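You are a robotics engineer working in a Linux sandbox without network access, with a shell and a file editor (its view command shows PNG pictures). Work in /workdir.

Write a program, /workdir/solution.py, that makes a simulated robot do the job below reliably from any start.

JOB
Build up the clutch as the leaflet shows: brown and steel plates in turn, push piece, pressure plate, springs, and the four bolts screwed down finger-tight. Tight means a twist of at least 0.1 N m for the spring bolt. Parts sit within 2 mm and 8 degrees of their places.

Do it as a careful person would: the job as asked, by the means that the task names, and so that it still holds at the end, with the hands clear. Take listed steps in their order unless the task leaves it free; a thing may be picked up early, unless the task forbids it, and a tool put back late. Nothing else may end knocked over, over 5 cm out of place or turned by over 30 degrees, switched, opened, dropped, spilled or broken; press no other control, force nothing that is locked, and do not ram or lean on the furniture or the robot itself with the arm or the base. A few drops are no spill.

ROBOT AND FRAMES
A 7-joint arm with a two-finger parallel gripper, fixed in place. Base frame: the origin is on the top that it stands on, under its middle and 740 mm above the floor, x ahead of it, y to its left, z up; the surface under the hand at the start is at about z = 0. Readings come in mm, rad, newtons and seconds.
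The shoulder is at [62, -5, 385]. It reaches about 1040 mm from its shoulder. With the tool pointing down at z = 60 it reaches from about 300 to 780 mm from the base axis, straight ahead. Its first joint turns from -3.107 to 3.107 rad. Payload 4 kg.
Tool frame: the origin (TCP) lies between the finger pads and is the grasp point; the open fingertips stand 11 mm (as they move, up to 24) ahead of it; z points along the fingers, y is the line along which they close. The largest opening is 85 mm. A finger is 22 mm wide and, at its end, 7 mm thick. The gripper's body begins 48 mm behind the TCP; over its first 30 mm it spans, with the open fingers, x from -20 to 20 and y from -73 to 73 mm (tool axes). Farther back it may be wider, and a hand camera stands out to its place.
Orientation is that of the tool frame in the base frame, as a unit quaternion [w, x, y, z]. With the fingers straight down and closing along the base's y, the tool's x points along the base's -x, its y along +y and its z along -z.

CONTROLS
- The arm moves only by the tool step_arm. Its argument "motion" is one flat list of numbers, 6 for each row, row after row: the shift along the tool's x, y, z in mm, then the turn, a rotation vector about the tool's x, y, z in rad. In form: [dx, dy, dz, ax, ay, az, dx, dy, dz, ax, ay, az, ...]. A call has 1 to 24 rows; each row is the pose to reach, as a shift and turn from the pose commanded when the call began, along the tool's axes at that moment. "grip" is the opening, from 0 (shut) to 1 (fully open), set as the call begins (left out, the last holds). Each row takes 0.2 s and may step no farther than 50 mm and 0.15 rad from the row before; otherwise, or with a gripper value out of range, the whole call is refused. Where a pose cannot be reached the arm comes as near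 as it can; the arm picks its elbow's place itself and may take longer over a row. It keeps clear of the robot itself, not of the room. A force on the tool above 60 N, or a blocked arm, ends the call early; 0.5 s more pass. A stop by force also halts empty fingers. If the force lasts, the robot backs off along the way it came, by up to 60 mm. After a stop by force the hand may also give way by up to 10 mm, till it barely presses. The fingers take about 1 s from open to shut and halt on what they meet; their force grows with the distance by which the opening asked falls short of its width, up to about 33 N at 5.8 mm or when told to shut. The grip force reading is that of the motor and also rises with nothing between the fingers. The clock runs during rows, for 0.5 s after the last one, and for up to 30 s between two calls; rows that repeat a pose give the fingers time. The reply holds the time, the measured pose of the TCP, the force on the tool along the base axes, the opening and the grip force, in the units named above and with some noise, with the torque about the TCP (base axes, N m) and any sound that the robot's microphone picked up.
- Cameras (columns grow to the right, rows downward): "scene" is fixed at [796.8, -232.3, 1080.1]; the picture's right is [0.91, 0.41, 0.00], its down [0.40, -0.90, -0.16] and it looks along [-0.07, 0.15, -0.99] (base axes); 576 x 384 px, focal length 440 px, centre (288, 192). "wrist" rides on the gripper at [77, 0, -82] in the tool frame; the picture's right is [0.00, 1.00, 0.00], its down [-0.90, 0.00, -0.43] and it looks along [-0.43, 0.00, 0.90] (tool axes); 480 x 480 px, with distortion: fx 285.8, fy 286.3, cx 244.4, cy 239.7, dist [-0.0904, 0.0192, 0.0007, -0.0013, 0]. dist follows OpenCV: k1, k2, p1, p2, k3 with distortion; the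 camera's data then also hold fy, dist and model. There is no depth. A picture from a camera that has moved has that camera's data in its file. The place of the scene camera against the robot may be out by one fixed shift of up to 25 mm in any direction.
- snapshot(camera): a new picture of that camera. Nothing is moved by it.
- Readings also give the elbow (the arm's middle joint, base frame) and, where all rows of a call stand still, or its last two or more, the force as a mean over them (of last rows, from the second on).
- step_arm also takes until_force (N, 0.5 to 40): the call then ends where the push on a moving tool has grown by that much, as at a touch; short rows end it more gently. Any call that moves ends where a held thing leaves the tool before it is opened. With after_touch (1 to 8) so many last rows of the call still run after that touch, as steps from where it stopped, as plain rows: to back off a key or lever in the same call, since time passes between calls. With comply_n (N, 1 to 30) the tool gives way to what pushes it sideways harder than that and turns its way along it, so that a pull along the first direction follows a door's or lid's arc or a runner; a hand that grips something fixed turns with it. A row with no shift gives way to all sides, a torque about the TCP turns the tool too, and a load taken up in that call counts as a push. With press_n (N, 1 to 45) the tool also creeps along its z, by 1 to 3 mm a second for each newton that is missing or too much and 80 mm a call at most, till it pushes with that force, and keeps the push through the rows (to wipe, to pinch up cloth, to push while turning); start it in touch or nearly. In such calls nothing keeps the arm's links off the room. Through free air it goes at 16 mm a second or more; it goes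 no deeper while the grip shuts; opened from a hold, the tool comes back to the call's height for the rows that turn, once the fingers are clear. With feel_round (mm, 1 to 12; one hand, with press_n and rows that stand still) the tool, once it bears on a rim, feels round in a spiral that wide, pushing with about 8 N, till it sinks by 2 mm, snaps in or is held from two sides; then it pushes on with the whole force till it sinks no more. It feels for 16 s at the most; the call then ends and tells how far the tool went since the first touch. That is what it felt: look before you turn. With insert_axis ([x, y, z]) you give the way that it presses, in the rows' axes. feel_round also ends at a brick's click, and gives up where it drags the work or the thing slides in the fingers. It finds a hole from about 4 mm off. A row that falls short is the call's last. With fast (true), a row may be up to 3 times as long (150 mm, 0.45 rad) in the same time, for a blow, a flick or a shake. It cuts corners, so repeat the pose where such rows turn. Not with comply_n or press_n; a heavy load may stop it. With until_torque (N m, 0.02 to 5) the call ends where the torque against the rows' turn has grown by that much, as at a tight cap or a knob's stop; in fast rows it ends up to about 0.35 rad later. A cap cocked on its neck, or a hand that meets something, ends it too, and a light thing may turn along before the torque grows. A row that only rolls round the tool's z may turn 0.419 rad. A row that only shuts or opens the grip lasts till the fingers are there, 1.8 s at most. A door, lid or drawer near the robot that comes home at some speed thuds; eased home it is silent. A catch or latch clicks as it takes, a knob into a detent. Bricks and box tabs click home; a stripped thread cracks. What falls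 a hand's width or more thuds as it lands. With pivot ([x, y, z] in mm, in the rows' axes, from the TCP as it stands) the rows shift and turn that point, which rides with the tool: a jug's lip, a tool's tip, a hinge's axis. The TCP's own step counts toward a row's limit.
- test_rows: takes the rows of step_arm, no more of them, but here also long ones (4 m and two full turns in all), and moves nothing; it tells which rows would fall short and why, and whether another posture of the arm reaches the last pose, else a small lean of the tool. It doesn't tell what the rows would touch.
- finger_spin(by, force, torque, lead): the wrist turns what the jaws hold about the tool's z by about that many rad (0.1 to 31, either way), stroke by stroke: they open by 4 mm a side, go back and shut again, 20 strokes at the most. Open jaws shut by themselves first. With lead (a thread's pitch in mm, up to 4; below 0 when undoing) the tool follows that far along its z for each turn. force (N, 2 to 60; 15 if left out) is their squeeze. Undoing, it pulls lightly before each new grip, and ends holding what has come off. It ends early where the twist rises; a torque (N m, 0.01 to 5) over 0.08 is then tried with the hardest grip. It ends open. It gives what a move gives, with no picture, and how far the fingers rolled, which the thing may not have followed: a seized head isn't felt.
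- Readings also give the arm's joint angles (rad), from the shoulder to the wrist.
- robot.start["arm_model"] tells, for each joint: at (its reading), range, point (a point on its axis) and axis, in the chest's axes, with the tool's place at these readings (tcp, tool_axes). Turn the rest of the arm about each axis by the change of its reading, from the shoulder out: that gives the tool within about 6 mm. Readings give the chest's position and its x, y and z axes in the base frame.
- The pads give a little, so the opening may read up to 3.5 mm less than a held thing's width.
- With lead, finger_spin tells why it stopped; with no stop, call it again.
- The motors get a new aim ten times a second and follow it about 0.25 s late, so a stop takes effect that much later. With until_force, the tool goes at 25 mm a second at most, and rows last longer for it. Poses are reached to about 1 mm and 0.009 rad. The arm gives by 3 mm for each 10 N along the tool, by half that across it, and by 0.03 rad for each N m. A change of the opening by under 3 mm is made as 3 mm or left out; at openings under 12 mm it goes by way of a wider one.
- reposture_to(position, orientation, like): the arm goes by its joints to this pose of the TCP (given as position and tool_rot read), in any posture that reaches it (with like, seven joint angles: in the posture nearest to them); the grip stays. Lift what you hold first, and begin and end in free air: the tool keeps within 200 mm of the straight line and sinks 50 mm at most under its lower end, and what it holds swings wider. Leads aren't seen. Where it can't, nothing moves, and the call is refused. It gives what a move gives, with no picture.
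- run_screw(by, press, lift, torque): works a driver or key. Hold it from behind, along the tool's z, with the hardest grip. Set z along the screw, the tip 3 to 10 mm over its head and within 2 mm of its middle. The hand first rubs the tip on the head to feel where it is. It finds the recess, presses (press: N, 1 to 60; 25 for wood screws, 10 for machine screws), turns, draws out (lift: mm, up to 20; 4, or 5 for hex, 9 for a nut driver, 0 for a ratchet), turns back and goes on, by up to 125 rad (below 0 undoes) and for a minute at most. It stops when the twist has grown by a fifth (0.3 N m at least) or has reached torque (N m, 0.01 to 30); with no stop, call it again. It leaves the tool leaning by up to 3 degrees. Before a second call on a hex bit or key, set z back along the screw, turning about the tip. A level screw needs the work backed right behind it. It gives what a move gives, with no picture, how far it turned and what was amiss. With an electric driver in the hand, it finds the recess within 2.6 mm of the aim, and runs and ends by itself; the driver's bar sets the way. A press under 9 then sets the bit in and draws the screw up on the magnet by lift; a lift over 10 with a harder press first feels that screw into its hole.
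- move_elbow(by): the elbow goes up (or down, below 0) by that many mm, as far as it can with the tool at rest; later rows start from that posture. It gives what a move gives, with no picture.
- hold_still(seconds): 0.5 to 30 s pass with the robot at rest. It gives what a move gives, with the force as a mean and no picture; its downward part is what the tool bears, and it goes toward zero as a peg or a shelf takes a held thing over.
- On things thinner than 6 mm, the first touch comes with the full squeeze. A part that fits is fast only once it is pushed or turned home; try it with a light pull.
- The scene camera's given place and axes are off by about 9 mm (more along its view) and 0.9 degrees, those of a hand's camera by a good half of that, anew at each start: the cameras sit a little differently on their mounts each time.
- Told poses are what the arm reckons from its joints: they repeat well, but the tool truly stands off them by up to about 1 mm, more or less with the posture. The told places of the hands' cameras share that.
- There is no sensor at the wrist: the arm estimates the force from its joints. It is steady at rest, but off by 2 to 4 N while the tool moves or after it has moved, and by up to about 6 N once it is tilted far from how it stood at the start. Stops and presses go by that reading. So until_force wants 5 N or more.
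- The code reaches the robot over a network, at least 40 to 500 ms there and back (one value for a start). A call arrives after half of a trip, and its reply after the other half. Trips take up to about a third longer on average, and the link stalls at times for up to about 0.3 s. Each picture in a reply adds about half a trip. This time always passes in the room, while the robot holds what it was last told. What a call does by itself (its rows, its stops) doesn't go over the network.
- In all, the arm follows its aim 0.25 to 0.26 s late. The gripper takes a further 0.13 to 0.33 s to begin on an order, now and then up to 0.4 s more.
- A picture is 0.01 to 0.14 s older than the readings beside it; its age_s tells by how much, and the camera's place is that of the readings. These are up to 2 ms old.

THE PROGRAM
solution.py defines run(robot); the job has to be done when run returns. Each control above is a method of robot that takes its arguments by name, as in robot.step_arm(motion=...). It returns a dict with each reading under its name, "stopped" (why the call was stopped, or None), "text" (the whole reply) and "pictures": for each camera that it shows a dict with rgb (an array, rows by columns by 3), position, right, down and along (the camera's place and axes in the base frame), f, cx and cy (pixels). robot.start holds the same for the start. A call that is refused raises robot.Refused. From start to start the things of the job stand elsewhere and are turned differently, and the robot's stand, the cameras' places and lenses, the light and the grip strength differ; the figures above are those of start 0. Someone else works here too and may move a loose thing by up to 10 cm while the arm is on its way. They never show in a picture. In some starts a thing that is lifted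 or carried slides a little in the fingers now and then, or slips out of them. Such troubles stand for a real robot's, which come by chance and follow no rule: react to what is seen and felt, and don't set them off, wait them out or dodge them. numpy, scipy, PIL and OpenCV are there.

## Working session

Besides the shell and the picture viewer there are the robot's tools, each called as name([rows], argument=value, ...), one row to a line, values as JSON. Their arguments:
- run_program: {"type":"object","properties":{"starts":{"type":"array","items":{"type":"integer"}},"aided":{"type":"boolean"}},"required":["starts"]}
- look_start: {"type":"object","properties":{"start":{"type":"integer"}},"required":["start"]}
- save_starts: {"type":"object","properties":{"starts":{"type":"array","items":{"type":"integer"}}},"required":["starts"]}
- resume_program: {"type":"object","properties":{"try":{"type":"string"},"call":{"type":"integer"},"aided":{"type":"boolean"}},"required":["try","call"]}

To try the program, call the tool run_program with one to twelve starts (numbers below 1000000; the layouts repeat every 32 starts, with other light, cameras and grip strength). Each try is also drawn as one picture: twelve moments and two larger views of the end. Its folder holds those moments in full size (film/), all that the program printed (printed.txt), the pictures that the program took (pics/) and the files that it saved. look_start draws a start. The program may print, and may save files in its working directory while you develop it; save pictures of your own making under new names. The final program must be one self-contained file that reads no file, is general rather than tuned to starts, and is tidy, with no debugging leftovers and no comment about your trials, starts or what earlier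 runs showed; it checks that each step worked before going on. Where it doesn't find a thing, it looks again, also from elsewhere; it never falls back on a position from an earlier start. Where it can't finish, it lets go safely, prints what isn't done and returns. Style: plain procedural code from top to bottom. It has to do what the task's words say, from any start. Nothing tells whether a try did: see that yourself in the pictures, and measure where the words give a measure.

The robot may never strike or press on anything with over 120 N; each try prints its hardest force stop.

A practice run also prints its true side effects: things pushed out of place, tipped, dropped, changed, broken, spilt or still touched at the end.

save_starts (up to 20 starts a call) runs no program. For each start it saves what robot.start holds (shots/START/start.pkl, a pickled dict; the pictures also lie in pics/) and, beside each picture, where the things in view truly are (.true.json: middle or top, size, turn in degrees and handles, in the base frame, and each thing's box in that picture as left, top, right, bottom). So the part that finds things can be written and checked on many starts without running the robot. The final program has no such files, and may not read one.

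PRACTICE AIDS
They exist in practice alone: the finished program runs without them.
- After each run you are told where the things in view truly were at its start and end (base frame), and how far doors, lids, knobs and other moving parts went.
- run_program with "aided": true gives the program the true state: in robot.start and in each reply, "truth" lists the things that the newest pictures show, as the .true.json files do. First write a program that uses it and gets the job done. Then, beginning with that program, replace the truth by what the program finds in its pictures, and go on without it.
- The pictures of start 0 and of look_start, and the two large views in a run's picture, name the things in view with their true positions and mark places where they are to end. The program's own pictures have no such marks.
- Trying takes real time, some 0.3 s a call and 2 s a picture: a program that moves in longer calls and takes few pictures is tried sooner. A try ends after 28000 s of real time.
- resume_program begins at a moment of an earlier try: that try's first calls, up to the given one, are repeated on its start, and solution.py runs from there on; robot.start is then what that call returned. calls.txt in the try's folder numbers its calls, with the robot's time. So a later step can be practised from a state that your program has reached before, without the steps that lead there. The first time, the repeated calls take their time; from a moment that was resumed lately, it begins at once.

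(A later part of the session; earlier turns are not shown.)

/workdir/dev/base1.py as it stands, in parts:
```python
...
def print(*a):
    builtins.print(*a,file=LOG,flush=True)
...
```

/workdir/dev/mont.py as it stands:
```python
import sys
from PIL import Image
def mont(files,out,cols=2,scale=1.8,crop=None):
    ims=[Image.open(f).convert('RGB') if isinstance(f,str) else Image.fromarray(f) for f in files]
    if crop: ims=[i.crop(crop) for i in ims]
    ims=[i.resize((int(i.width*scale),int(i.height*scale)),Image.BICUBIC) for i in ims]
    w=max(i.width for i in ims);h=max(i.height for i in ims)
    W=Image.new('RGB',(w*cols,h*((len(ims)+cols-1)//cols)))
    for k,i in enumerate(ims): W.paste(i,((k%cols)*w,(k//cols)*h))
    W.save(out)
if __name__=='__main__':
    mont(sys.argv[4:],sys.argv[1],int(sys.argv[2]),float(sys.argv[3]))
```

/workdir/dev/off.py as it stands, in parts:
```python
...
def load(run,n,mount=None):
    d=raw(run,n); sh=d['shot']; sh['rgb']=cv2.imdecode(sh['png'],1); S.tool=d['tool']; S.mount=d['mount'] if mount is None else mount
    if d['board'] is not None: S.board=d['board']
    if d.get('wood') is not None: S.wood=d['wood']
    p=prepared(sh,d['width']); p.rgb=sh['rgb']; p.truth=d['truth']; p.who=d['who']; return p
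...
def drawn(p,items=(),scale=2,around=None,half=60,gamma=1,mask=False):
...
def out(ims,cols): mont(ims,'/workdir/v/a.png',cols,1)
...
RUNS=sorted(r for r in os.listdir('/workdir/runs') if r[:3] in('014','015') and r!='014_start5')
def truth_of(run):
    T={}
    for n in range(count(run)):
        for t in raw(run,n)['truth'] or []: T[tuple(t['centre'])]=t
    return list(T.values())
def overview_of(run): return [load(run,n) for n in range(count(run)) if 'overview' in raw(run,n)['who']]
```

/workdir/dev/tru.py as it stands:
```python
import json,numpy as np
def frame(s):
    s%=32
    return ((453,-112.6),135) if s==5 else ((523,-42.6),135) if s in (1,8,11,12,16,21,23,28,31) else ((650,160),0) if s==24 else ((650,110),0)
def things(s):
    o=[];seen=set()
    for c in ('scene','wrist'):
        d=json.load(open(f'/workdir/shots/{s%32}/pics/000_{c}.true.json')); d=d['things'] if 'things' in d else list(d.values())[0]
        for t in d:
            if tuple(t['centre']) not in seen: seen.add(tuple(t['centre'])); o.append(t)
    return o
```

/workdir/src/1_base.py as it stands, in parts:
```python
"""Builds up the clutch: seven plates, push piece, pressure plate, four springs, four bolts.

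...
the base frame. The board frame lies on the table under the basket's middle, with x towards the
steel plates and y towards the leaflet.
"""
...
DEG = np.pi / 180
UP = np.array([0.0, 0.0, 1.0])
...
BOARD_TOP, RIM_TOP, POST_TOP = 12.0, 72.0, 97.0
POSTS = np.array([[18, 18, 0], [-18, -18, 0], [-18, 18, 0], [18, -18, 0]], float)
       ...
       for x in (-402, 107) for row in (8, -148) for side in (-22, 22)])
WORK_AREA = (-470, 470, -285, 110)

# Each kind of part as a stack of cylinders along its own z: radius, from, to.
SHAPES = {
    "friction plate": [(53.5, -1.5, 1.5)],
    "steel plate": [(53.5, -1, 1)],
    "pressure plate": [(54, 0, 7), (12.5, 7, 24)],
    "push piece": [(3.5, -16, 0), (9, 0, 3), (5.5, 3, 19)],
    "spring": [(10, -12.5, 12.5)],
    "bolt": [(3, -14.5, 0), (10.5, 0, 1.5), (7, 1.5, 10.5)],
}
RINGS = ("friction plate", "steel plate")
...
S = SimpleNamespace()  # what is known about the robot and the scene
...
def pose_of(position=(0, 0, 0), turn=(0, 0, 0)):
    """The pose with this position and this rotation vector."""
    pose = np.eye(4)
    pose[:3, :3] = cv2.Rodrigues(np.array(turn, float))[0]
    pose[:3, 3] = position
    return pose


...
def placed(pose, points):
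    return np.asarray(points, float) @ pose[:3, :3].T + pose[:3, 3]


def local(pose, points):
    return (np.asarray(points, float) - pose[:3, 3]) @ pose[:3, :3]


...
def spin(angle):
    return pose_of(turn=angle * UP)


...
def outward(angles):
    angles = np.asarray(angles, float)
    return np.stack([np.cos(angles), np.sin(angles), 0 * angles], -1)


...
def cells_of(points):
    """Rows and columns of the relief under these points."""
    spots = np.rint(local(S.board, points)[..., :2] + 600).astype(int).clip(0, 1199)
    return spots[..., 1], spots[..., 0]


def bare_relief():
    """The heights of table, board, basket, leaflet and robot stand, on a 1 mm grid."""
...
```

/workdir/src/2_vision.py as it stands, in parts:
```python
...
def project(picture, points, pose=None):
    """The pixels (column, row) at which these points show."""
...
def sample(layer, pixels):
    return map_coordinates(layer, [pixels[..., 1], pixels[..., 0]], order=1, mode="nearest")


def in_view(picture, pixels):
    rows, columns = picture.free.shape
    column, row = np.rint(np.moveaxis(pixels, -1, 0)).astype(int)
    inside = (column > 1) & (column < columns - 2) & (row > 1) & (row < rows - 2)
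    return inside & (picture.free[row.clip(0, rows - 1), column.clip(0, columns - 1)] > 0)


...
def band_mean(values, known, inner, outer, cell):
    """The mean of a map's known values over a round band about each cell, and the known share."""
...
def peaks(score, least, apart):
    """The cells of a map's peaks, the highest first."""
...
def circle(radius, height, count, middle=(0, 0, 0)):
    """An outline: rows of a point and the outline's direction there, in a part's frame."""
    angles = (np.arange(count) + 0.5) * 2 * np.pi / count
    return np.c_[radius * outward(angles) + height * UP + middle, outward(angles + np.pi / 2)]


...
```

View /workdir/v/a.png

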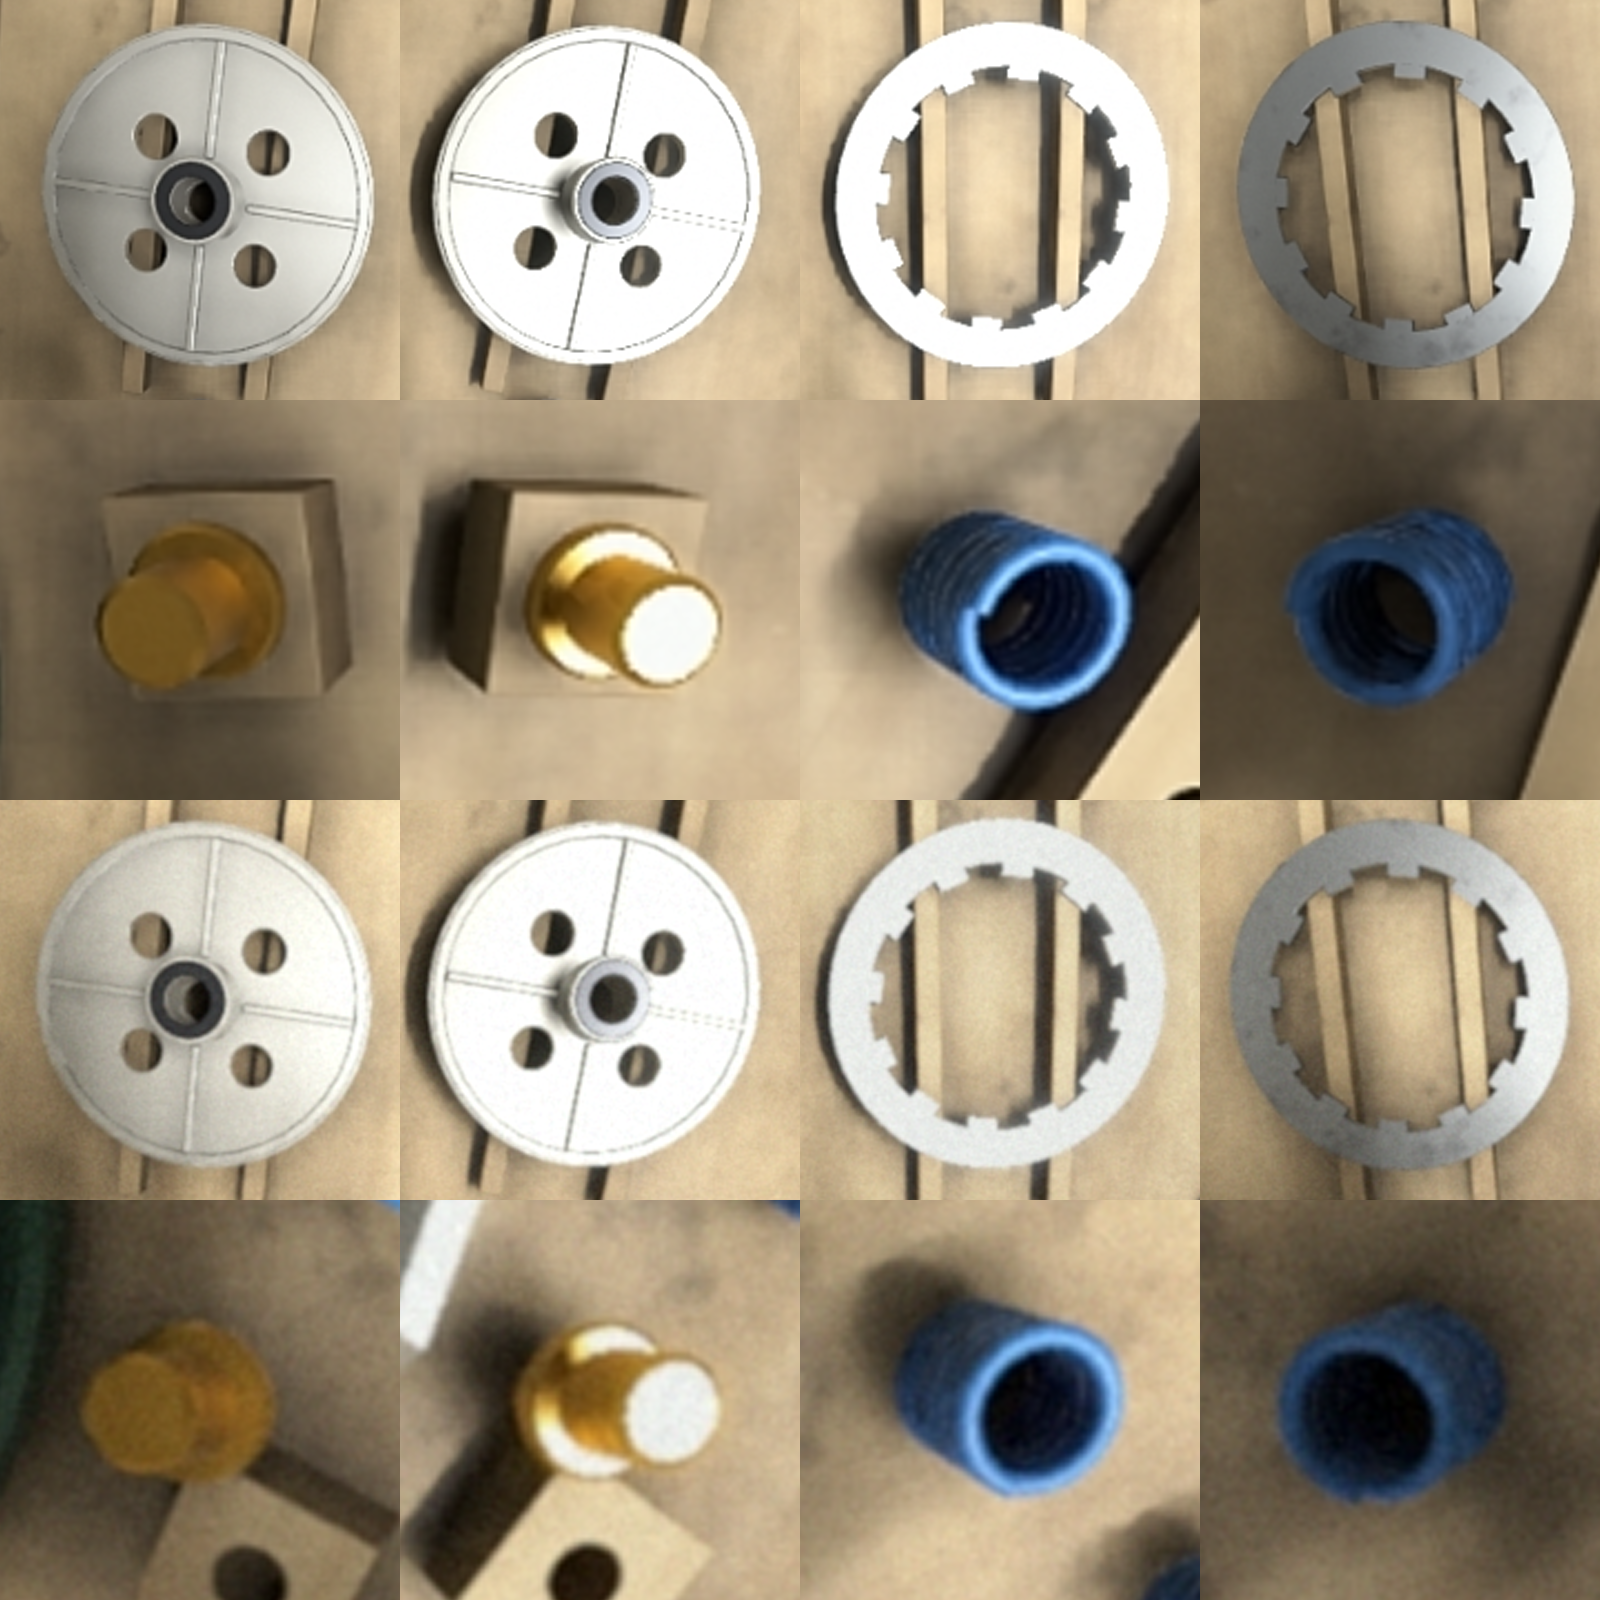

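```bash
cd /workdir; git init -q 2>/dev/null; printf 'runs\nshots\nv\npics\nstart0\n__pycache__\n' > .gitignore; git add -A >/dev/null; git commit -qm base; git mv src/3_look.py src/4_look.py
cat > src/3_parts.py <<'E'
# ---------------------------------------------------------------- how the parts look

def line(start, end, count):
    way = np.subtract(end, start, dtype=float)
    return np.c_[start + np.outer((np.arange(count) + 0.5) / count, way), np.tile(way / np.linalg.norm(way), (count, 1))]


def repeated(outline, times):
    """An outline copied so many times round the z axis."""
    turns = [spin(2 * np.pi * k / times) for k in range(times)]
    return np.vstack([placed(turn, outline.reshape(-1, 3)).reshape(-1, 6) for turn in turns])


def arc(radius, start, end, count):
    angles = np.linspace(start, end, count) * DEG
    return np.c_[radius * outward(angles), outward(angles + np.pi / 2)]


def ring_outline(kind):
    """A ring's edges, each running with the plate on its left. A tab or a gap lies along x."""
    if kind == "friction plate":
        return repeated(np.vstack([
            arc(53.5, 11, 34, 6), arc(41, 0, 37.5, 6) * (1, 1, 1, -1, -1, -1), line((61.5, -4.5, 0), (61.5, 4.5, 0), 3),
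            line((54.5, -6, 0), (60.5, -6, 0), 3), line((60.5, 6, 0), (54.5, 6, 0), 3)]), 8)
    tooth = np.vstack([line((37.5, 3, 0), (37.5, -3, 0), 2), line((40, 4.25, 0), (38, 4.25, 0), 2),
                       line((38, -4.25, 0), (40, -4.25, 0), 2)])
    return repeated(np.vstack([arc(53.5, 0, 25, 6), arc(41, -4, 4, 2) * (1, 1, 1, -1, -1, -1),
                               placed(spin(15 * DEG), tooth.reshape(-1, 3)).reshape(-1, 6)]), 12)


def buried(kind, points):
    """Which of these points, in a part's frame, lie inside it."""
    radius, inside = np.hypot(points[..., 0], points[..., 1]), False
    for outer, low, high in SHAPES[kind]:
        across = radius
        if kind == "bolt" and outer == HEX_CORNER:
            across = abs(points @ outward(np.array([30, 90, 150]) * DEG).T).max(-1) / np.cos(30 * DEG)
        inside = inside | (across < outer - 0.05) & (points[..., 2] > low + 0.05) & (points[..., 2] < high - 0.05)
    return inside


def outline_of(kind, eye):
    """The edges of a part that can be seen from a place in its frame."""
    if kind in RINGS:
        edges = ring_outline(kind)
        wall_hidden = np.cross(edges[:, 3:], eye - edges[:, :3])[:, 2] > 0
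        edges[:, 2] = np.sign(eye[2]) * SHAPES[kind][0][2] * wall_hidden
        return edges
    edges = []
    for radius, low, high in SHAPES[kind]:
        if kind == "bolt" and radius == HEX_CORNER:
            corner, neighbour = radius * outward([0, 60 * DEG])
            edges.append(repeated(np.vstack([line(corner + z * UP, neighbour + z * UP, 4) for z in (low, high)]
                                            + [line(corner + low * UP, corner + high * UP, 4)]), 6))
            continue
        edges += [circle(radius, z, int(min(4 * radius, 72))) for z in (low, high)]
        graze = np.arccos(min(radius / np.hypot(*eye[:2]), 1))
        for side in radius * outward(np.arctan2(eye[1], eye[0]) + np.array([graze, -graze])):
            edges.append(line(side + low * UP, side + high * UP, int((high - low) / 2) + 1))
    if kind == "spring":
        edges += [circle(7.5, z, 32) for z in (-12.5, 12.5)]
    if kind == "pressure plate":
        edges += [circle(7, DISC_TOP, 28, post) for post in POSTS] + [circle(radius, 24, 28) for radius in (6, 10.5)]
    edges = np.vstack(edges)
    sights = eye - edges[:, :3]
    sights /= np.linalg.norm(sights, axis=1, keepdims=True)
    steps = np.r_[0.3, 0.7, np.arange(1.2, 30, 1.0)][:, None, None]
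    return edges[~buried(kind, edges[:, :3] + steps * sights).any(0)]


def tint(picture, kind):
    """How much each pixel has the colour of this kind of part, judged against the board's wood."""
    red, blue = picture.redness - S.wood[0], picture.blueness - S.wood[1]
    if kind == "friction plate":
        margin = np.minimum((red - 0.06) / 0.08, (blue + 0.62) / 0.15)
    elif kind == "push piece":
        margin = (-blue - 0.42) / 0.25
    elif kind == "spring":
        margin = (blue - 0.55) / 0.3
    else:
        margin = np.minimum(np.minimum((blue - 0.1) / 0.14, (0.7 - blue) / 0.15), (red + 0.3) / 0.08)
    return np.clip(margin, 0, 1)


def measure_wood(pictures):
    points = placed(S.board, [(side * x, y, BOARD_TOP) for side in (-1, 1) for x in range(120, 400, 10) for y in (-72, 76)])
    colours = []
    for picture in pictures:
        pixels = project(picture, points)
        pixels = pixels[in_view(picture, pixels)]
        colours.append(np.c_[sample(picture.redness, pixels), sample(picture.blueness, pixels)])
    S.wood = np.median(np.vstack(colours), axis=0)


# ---------------------------------------------------------------- spotting parts from high up

def colour_maps(pictures, grid):
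    """For each kind of part, how much of its colour the pictures show at these points."""
    totals, weights = {kind: 0 for kind in SHAPES}, 0
    for picture in pictures:
        pixels, sight = project(picture, grid), picture.pose[:3, 3] - grid
        weight = in_view(picture, pixels) * np.exp(-3 * (sight[..., :2] ** 2).sum(-1) / sight[..., 2] ** 2)
        for height in (45, 70):
            weight *= S.bare[cells_of(grid + sight * (height - grid[..., 2:]) / sight[..., 2:])] < height
        weights = weights + weight
        for kind in SHAPES:
            totals[kind] = totals[kind] + weight * cv2.remap(tint(picture, kind), pixels.astype(np.float32), None, cv2.INTER_LINEAR)
    return {kind: total / np.maximum(weights, 1e-3) for kind, total in totals.items()}, weights > 0.03


def likeness(kind, colour, known):
    """How much the colour map about each cell looks like this kind of part."""
    def mean(inner, outer):
        value, share = band_mean(colour, known, inner, outer, CELL)
        return value * np.minimum(share / 0.6, 1)

    if kind in RINGS:
        return mean(43, 52) - 0.5 * mean(20, 34) - 0.5 * mean(64, 72)
    if kind == "pressure plate":
        return np.minimum(mean(43, 52), mean(10, 38)) - mean(60, 70)
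    if kind == "bolt":
        colour = cv2.morphologyEx(np.where(known, colour, 0).astype(np.float32), cv2.MORPH_TOPHAT,
                                  cv2.getStructuringElement(cv2.MORPH_ELLIPSE, (17, 17)))
    return mean(0, 9) - 0.5 * mean(16, 20)


def spot_parts(pictures):
    """Rough places of whatever looks like a loose part outside the basket, the likeliest first."""
    x0, x1, y0, y1 = WORK_AREA
    x, y = np.meshgrid(np.arange(x0, x1, CELL), np.arange(y0, y1, CELL))
    heights, scores = (4, 14, 24, 34), {kind: [] for kind in SHAPES}
    for height in heights:
        maps, known = colour_maps(pictures, placed(S.board, np.dstack([x, y, 0 * x + height])))
        for kind in SHAPES:
            scores[kind].append(likeness(kind, maps[kind], known & (np.hypot(x, y) > 78)))
    found, taken = [], np.zeros(x.shape, bool)
    for kind, least in (("friction plate", 0.3), ("pressure plate", 0.4), ("steel plate", 0.35),
                        ("spring", 0.2), ("push piece", 0.2), ("bolt", 0.2)):
        score, level = np.max(scores[kind], axis=0), np.argmax(scores[kind], axis=0)
        radius = max(shape[0] for shape in SHAPES[kind])
        for cell in peaks(score * ~taken if kind == "bolt" else score, least, 9 if radius < 20 else 22):
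            place = placed(S.board, (x[cell], y[cell], heights[level[cell]]))
            found.append(SimpleNamespace(kind=kind, pose=pose_of(place), measured=False, score=score[cell]))
            away = np.hypot(x - x[cell], y - y[cell])
            taken |= (away < radius + (13 if kind == "friction plate" else 6)) & (away > 32 * (kind in RINGS) - 1)
    return found


E
python3 - <<'E'
import re
s=open('/workdir/src/1_base.py').read()
s=s.replace('''WORK_AREA = (-470, 470, -285, 110)
''','''WORK_AREA, CELL = (-500, 500, -290, 130), 2.0
''').replace('''# Each kind of part as a stack''','''HEX_CORNER, DISC_TOP = 7.5, 5.0
# Each kind of part as a stack''').replace("(7, 1.5, 10.5)","(HEX_CORNER, 1.5, 10.5)")
open('/workdir/src/1_base.py','w').write(s)
E
cat > /tmp/t.py <<'E'
exec(open('/workdir/dev/off.py').read())
N={'friction plate':'friction plate','steel clutch plate':'steel plate','pressure plate':'pressure plate','brass push piece':'push piece','clutch spring':'spring','spring bolt':'bolt'}
ims=[]
for run in RUNS:
    P=overview_of(run); T=truth_of(run); S.bare=bare_relief(); measure_wood(P); t0=time.time()
    F=spot_parts(P); s=''
    for k in SHAPES:
        s+=' | '+k[:4]
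        for f in F:
            if f.kind==k:
                d=min(np.linalg.norm((f.pose[:3,3]-t['centre'])[:2]) for t in T if N[t['name']]==k)
                s+=f' {f.score:.2f}'+(f'/{d:.0f}' if d<15 else str(local(S.board,f.pose[:3,3]).round().astype(int)))
    print(run[9:],f'{time.time()-t0:.1f}s',s)
    x0,x1,y0,y1=WORK_AREA; x,y=np.meshgrid(np.arange(x0,x1,CELL),np.arange(y0,y1,CELL))
    m,k=colour_maps(P,placed(S.board,np.dstack([x,y,0*x+18])))
    im=np.dstack([m['bolt']+m['friction plate']+m['push piece'],m['bolt']+m['push piece'],m['bolt']+m['spring']]).clip(0,1); im[~k]=(0,.3,0)
    ims.append((im[::-1]*255).astype(np.uint8))
out(ims,3)
E
python3 /tmp/t.py; sed -n 2p /tmp/t.py >> dev/off.py
```

```text
16 0.8s  | fric 0.96/3 0.95/2 0.85/0 0.84/0 | stee 1.00/1 0.99/1 0.98/1 0.57[180   8  34] | pres 0.91/5 | push 0.53/1 | spri 0.91/1 0.90/2 0.90/1 0.85/2 | bolt 0.99/2 0.97/1 0.96/2 0.71[-478 -270   24] 0.65[-136  128   24] 0.61[  90 -244   14] 0.59[344  66   4] 0.57[368  54   4] 0.54[-496 -276    4] 0.52[-96 128  34] 0.46[326  68   4] 0.45[-116  128   24]
2 0.9s  | fric 0.96/1 0.95/1 0.89/1 0.84/1 | stee 0.99/3 0.98/1 0.97/1 0.58[180  10  24] | pres 0.90/5 | push 0.60/2 | spri 0.88/2 0.87/2 0.85/2 0.81/2 | bolt 0.97/1 0.95[-158 -248   14] 0.74[306 122   4] 0.74[248 126  14] 0.69[278 126   4] 0.65[214 126  24] 0.63[382  34   4] 0.62[162 128  34] 0.62[182 126  34] 0.59[366  54   4] 0.54/4 0.52[388  14   4]
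15 0.9s  | fric 0.95/0 0.94/1 0.89/0 0.85/1 | stee 1.00/2 0.98/2 0.97/1 0.59[180  10  24] | pres 0.89/2 | push 0.62/1 | spri 0.87/1 0.86/2 0.85/1 0.80/1 | bolt 0.98[  60 -204   34] 0.97/2 0.95/2 0.78[-42 124  14] 0.67[  4 126  24] 0.66[-24 126  14] 0.64[ 36 126  34] 0.61[ 54 128  34] 0.60[384  34   4] 0.59[368  54   4] 0.53[ 388 -162    4] 0.50[344  66   4]
22 0.9s  | fric 0.96/1 0.94/1 0.90/1 0.85/1 | stee 1.00/1 0.98/1 0.97/1 0.59[180  10  24] | pres 0.90/2 | push 0.61/2 | spri 0.87/1 0.87/1 0.83/1 0.81/0 | bolt 0.96/1 0.96[  66 -232   24] 0.95/1 0.62[384  34   4] 0.60[368  54   4] 0.59[-122  128   34] 0.55[ 388 -162    4] 0.51[344  66   4] 0.50[ 390 -144    4] 0.49[390  14   4] 0.48[-102  128   34] 0.46[ 376 -186    4]
25 0.9s  | fric 0.96/1 0.95/1 0.89/1 0.84/1 | stee 1.00/1 0.99/1 0.99/1 0.59[180  10  24] | pres 0.89/3 | push 0.63/1 | spri 0.84/2 0.84/1 0.84/2 0.77/2 | bolt 0.99[  98 -246   14] 0.97/1 0.97/1 0.96/1 0.77[264 126  34] 0.63[246 128  34] 0.59[384  34   4] 0.57[ 388 -162    4] 0.55[368  54   4] 0.50[ 390 -144    4] 0.49[390  12   4] 0.48[226 128  34]
27 0.9s  | fric 0.96/2 0.95/2 0.89/2 0.83/1 | stee 1.00/2 0.98/2 0.97/1 0.58[180  10  24] | pres 0.90/2 | push 0.48/1 0.23[  8 -80   4] | spri 0.87/1 0.86/1 0.83/1 0.83/1 | bolt 0.99/1 0.97/1 0.96[-160 -238   14] 0.95/2 0.72[-136  126   14] 0.65[-118  128   14] 0.64[-92 126  24] 0.62[-14 128  34] 0.61[-36 126  34] 0.61[-74 128  24] 0.56[  6 128  34] 0.56[-56 126  34]
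28 0.9s  | fric 0.99/0 0.98/0 0.87/0 0.85/0 | stee 1.00/1 0.99/1 0.99/0 0.57[180  10  24] | pres 0.91/5 | push 0.52/0 | spri 0.94/1 0.94/1 0.86/1 0.86/1 | bolt 1.00[ -18 -250   14] 0.99/2 0.98/1 0.91/2 0.75[-152  126   14] 0.68[-28 126  34] 0.65[-48 126  34] 0.64[-134  128   14] 0.64[-108  126   24] 0.64[-10 128  34] 0.57[ 10 128  34] 0.56[-90 128  24]
30 0.9s  | fric 0.95/1 0.94/0 0.88/2 0.82/0 | stee 0.99/2 0.98/2 0.97/2 0.58[180  10  24] | pres 0.91/2 | push 0.55/3 | spri 0.89/1 0.88/1 0.87/1 0.84/1 | bolt 0.98[ 90 106  14] 0.98/2 0.98/0 0.97/1 0.63[386  22   4] 0.63[ 386 -162    4] 0.56[374  46   4] 0.55[ 388 -144    4] 0.54[ 376 -184    4] 0.53[388   4   4] 0.44[358  60   4] 0.41[ 384 -126    4]
5 0.8s  | fric 0.98/1 0.98/1 0.95/1 0.85/2 | stee 1.00/1 0.99/1 0.98/1 0.57[180  10  24] | pres 0.91/4 | push 0.51/3 | spri 0.91/0 0.91/1 0.90/0 0.89/2 0.24[98 52  4] 0.20[116  44   4] | bolt 0.99/2 0.99/2 0.99/1 0.80[360  60   4] 0.74[200 128  24] 0.70[318  70   4] 0.63[-454 -270   34] 0.63[182 126  34] 0.61[374  48   4] 0.59[336  68   4] 0.58[384  32   4] 0.56[164 128  34]
7 0.9s  | fric 0.96/0 0.94/0 0.90/0 0.84/0 | stee 0.99/1 0.98/4 0.98/1 0.59[180  10  24] | pres 0.89/3 | push 0.61/0 | spri 0.89/1 0.87/0 0.81/1 0.79/1 | bolt 0.97/1 0.96[-138 -238   14] 0.94/0 0.68[-54 126  34] 0.59[-36 128  34] 0.52[368  56   4] 0.52[384  36   4] 0.47[-16 128  34] 0.47/5 0.45[ 364 -154   34] 0.44[344  68   4] 0.41[ 274 -150   34]
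8 0.8s  | fric 0.98/0 0.96/1 0.87/1 0.85/1 | stee 1.00/1 0.99/1 0.99/1 0.58[180  10  24] | pres 0.89/5 | push 0.55/1 | spri 0.93/1 0.90/1 0.86/0 0.83/1 | bolt 0.99[-130 -248   14] 0.99/0 0.97/0 0.92/1 0.75[-10 126  14] 0.72[ 86 126  24] 0.72[-128  124    4] 0.69[-30 126  14] 0.68[-94 126   4] 0.67[ 10 126  14] 0.67[206 126  34] 0.66[106 126  24]
9 1.0s  | fric 0.95/1 0.94/1 0.90/1 0.84/1 | stee 1.00/0 0.98/0 0.96/0 0.58[180  10  24] | pres 0.91/3 | push 0.57/3 | spri 0.88/1 0.85/1 0.85/1 0.83/1 | bolt 0.98/1 0.97/1 0.95/1 0.88/1 0.55[384  34   4] 0.54[368  54   4] 0.50[ 388 -162    4] 0.45[344  66   4] 0.43[ 376 -186    4] 0.42[390  12   4] 0.41[ 388 -134    4] 0.33[388  -6   4]bash: git: command not found
bash: git: command not found
bash: git: command not found
```

View /workdir/v/a.png

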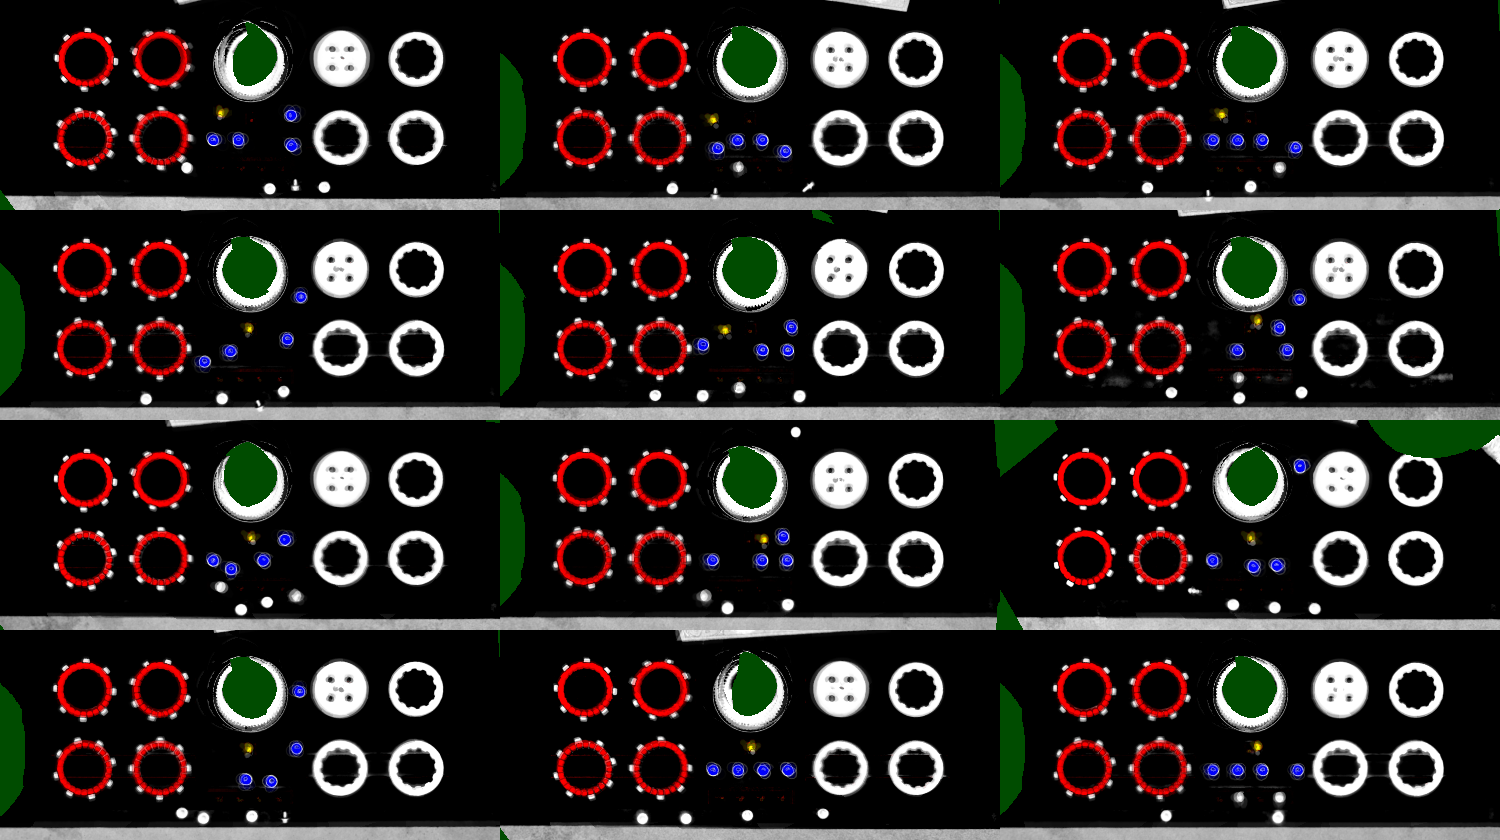

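```bash
cd /workdir; mv src/3_look.py src/4_look.py; mkdir -p bak; python3 - <<'E'
import json,glob
d=json.load(open('/workdir/shots/30/pics/000_scene.true.json'))
print(d.keys() if isinstance(d,dict) else type(d))
names=set()
for f in glob.glob('/workdir/shots/*/pics/*.true.json'):
    d=json.load(open(f)); d=d['things'] if 'things' in d else list(d.values())[0]
    names|={t['name'] for t in d}
print(names)
E
cat > /tmp/t.py <<'E'
exec(open('/workdir/dev/off.py').read())
ims=[]
for run in ('015_start30','015_start7','015_start5','015_start8'):
    P=overview_of(run); 
    ims.append(drawn(load(run,0),scale=1)[:, 48:528]); ims.append(drawn(P[1],scale=1)); 
out(ims,4)
E
python3 /tmp/t.py
```

```text
dict_keys(['time_s', 'things'])
{'friction plate', 'clutch spring', 'steel clutch plate', 'spring bolt', 'brass push piece', 'pressure plate'}
```

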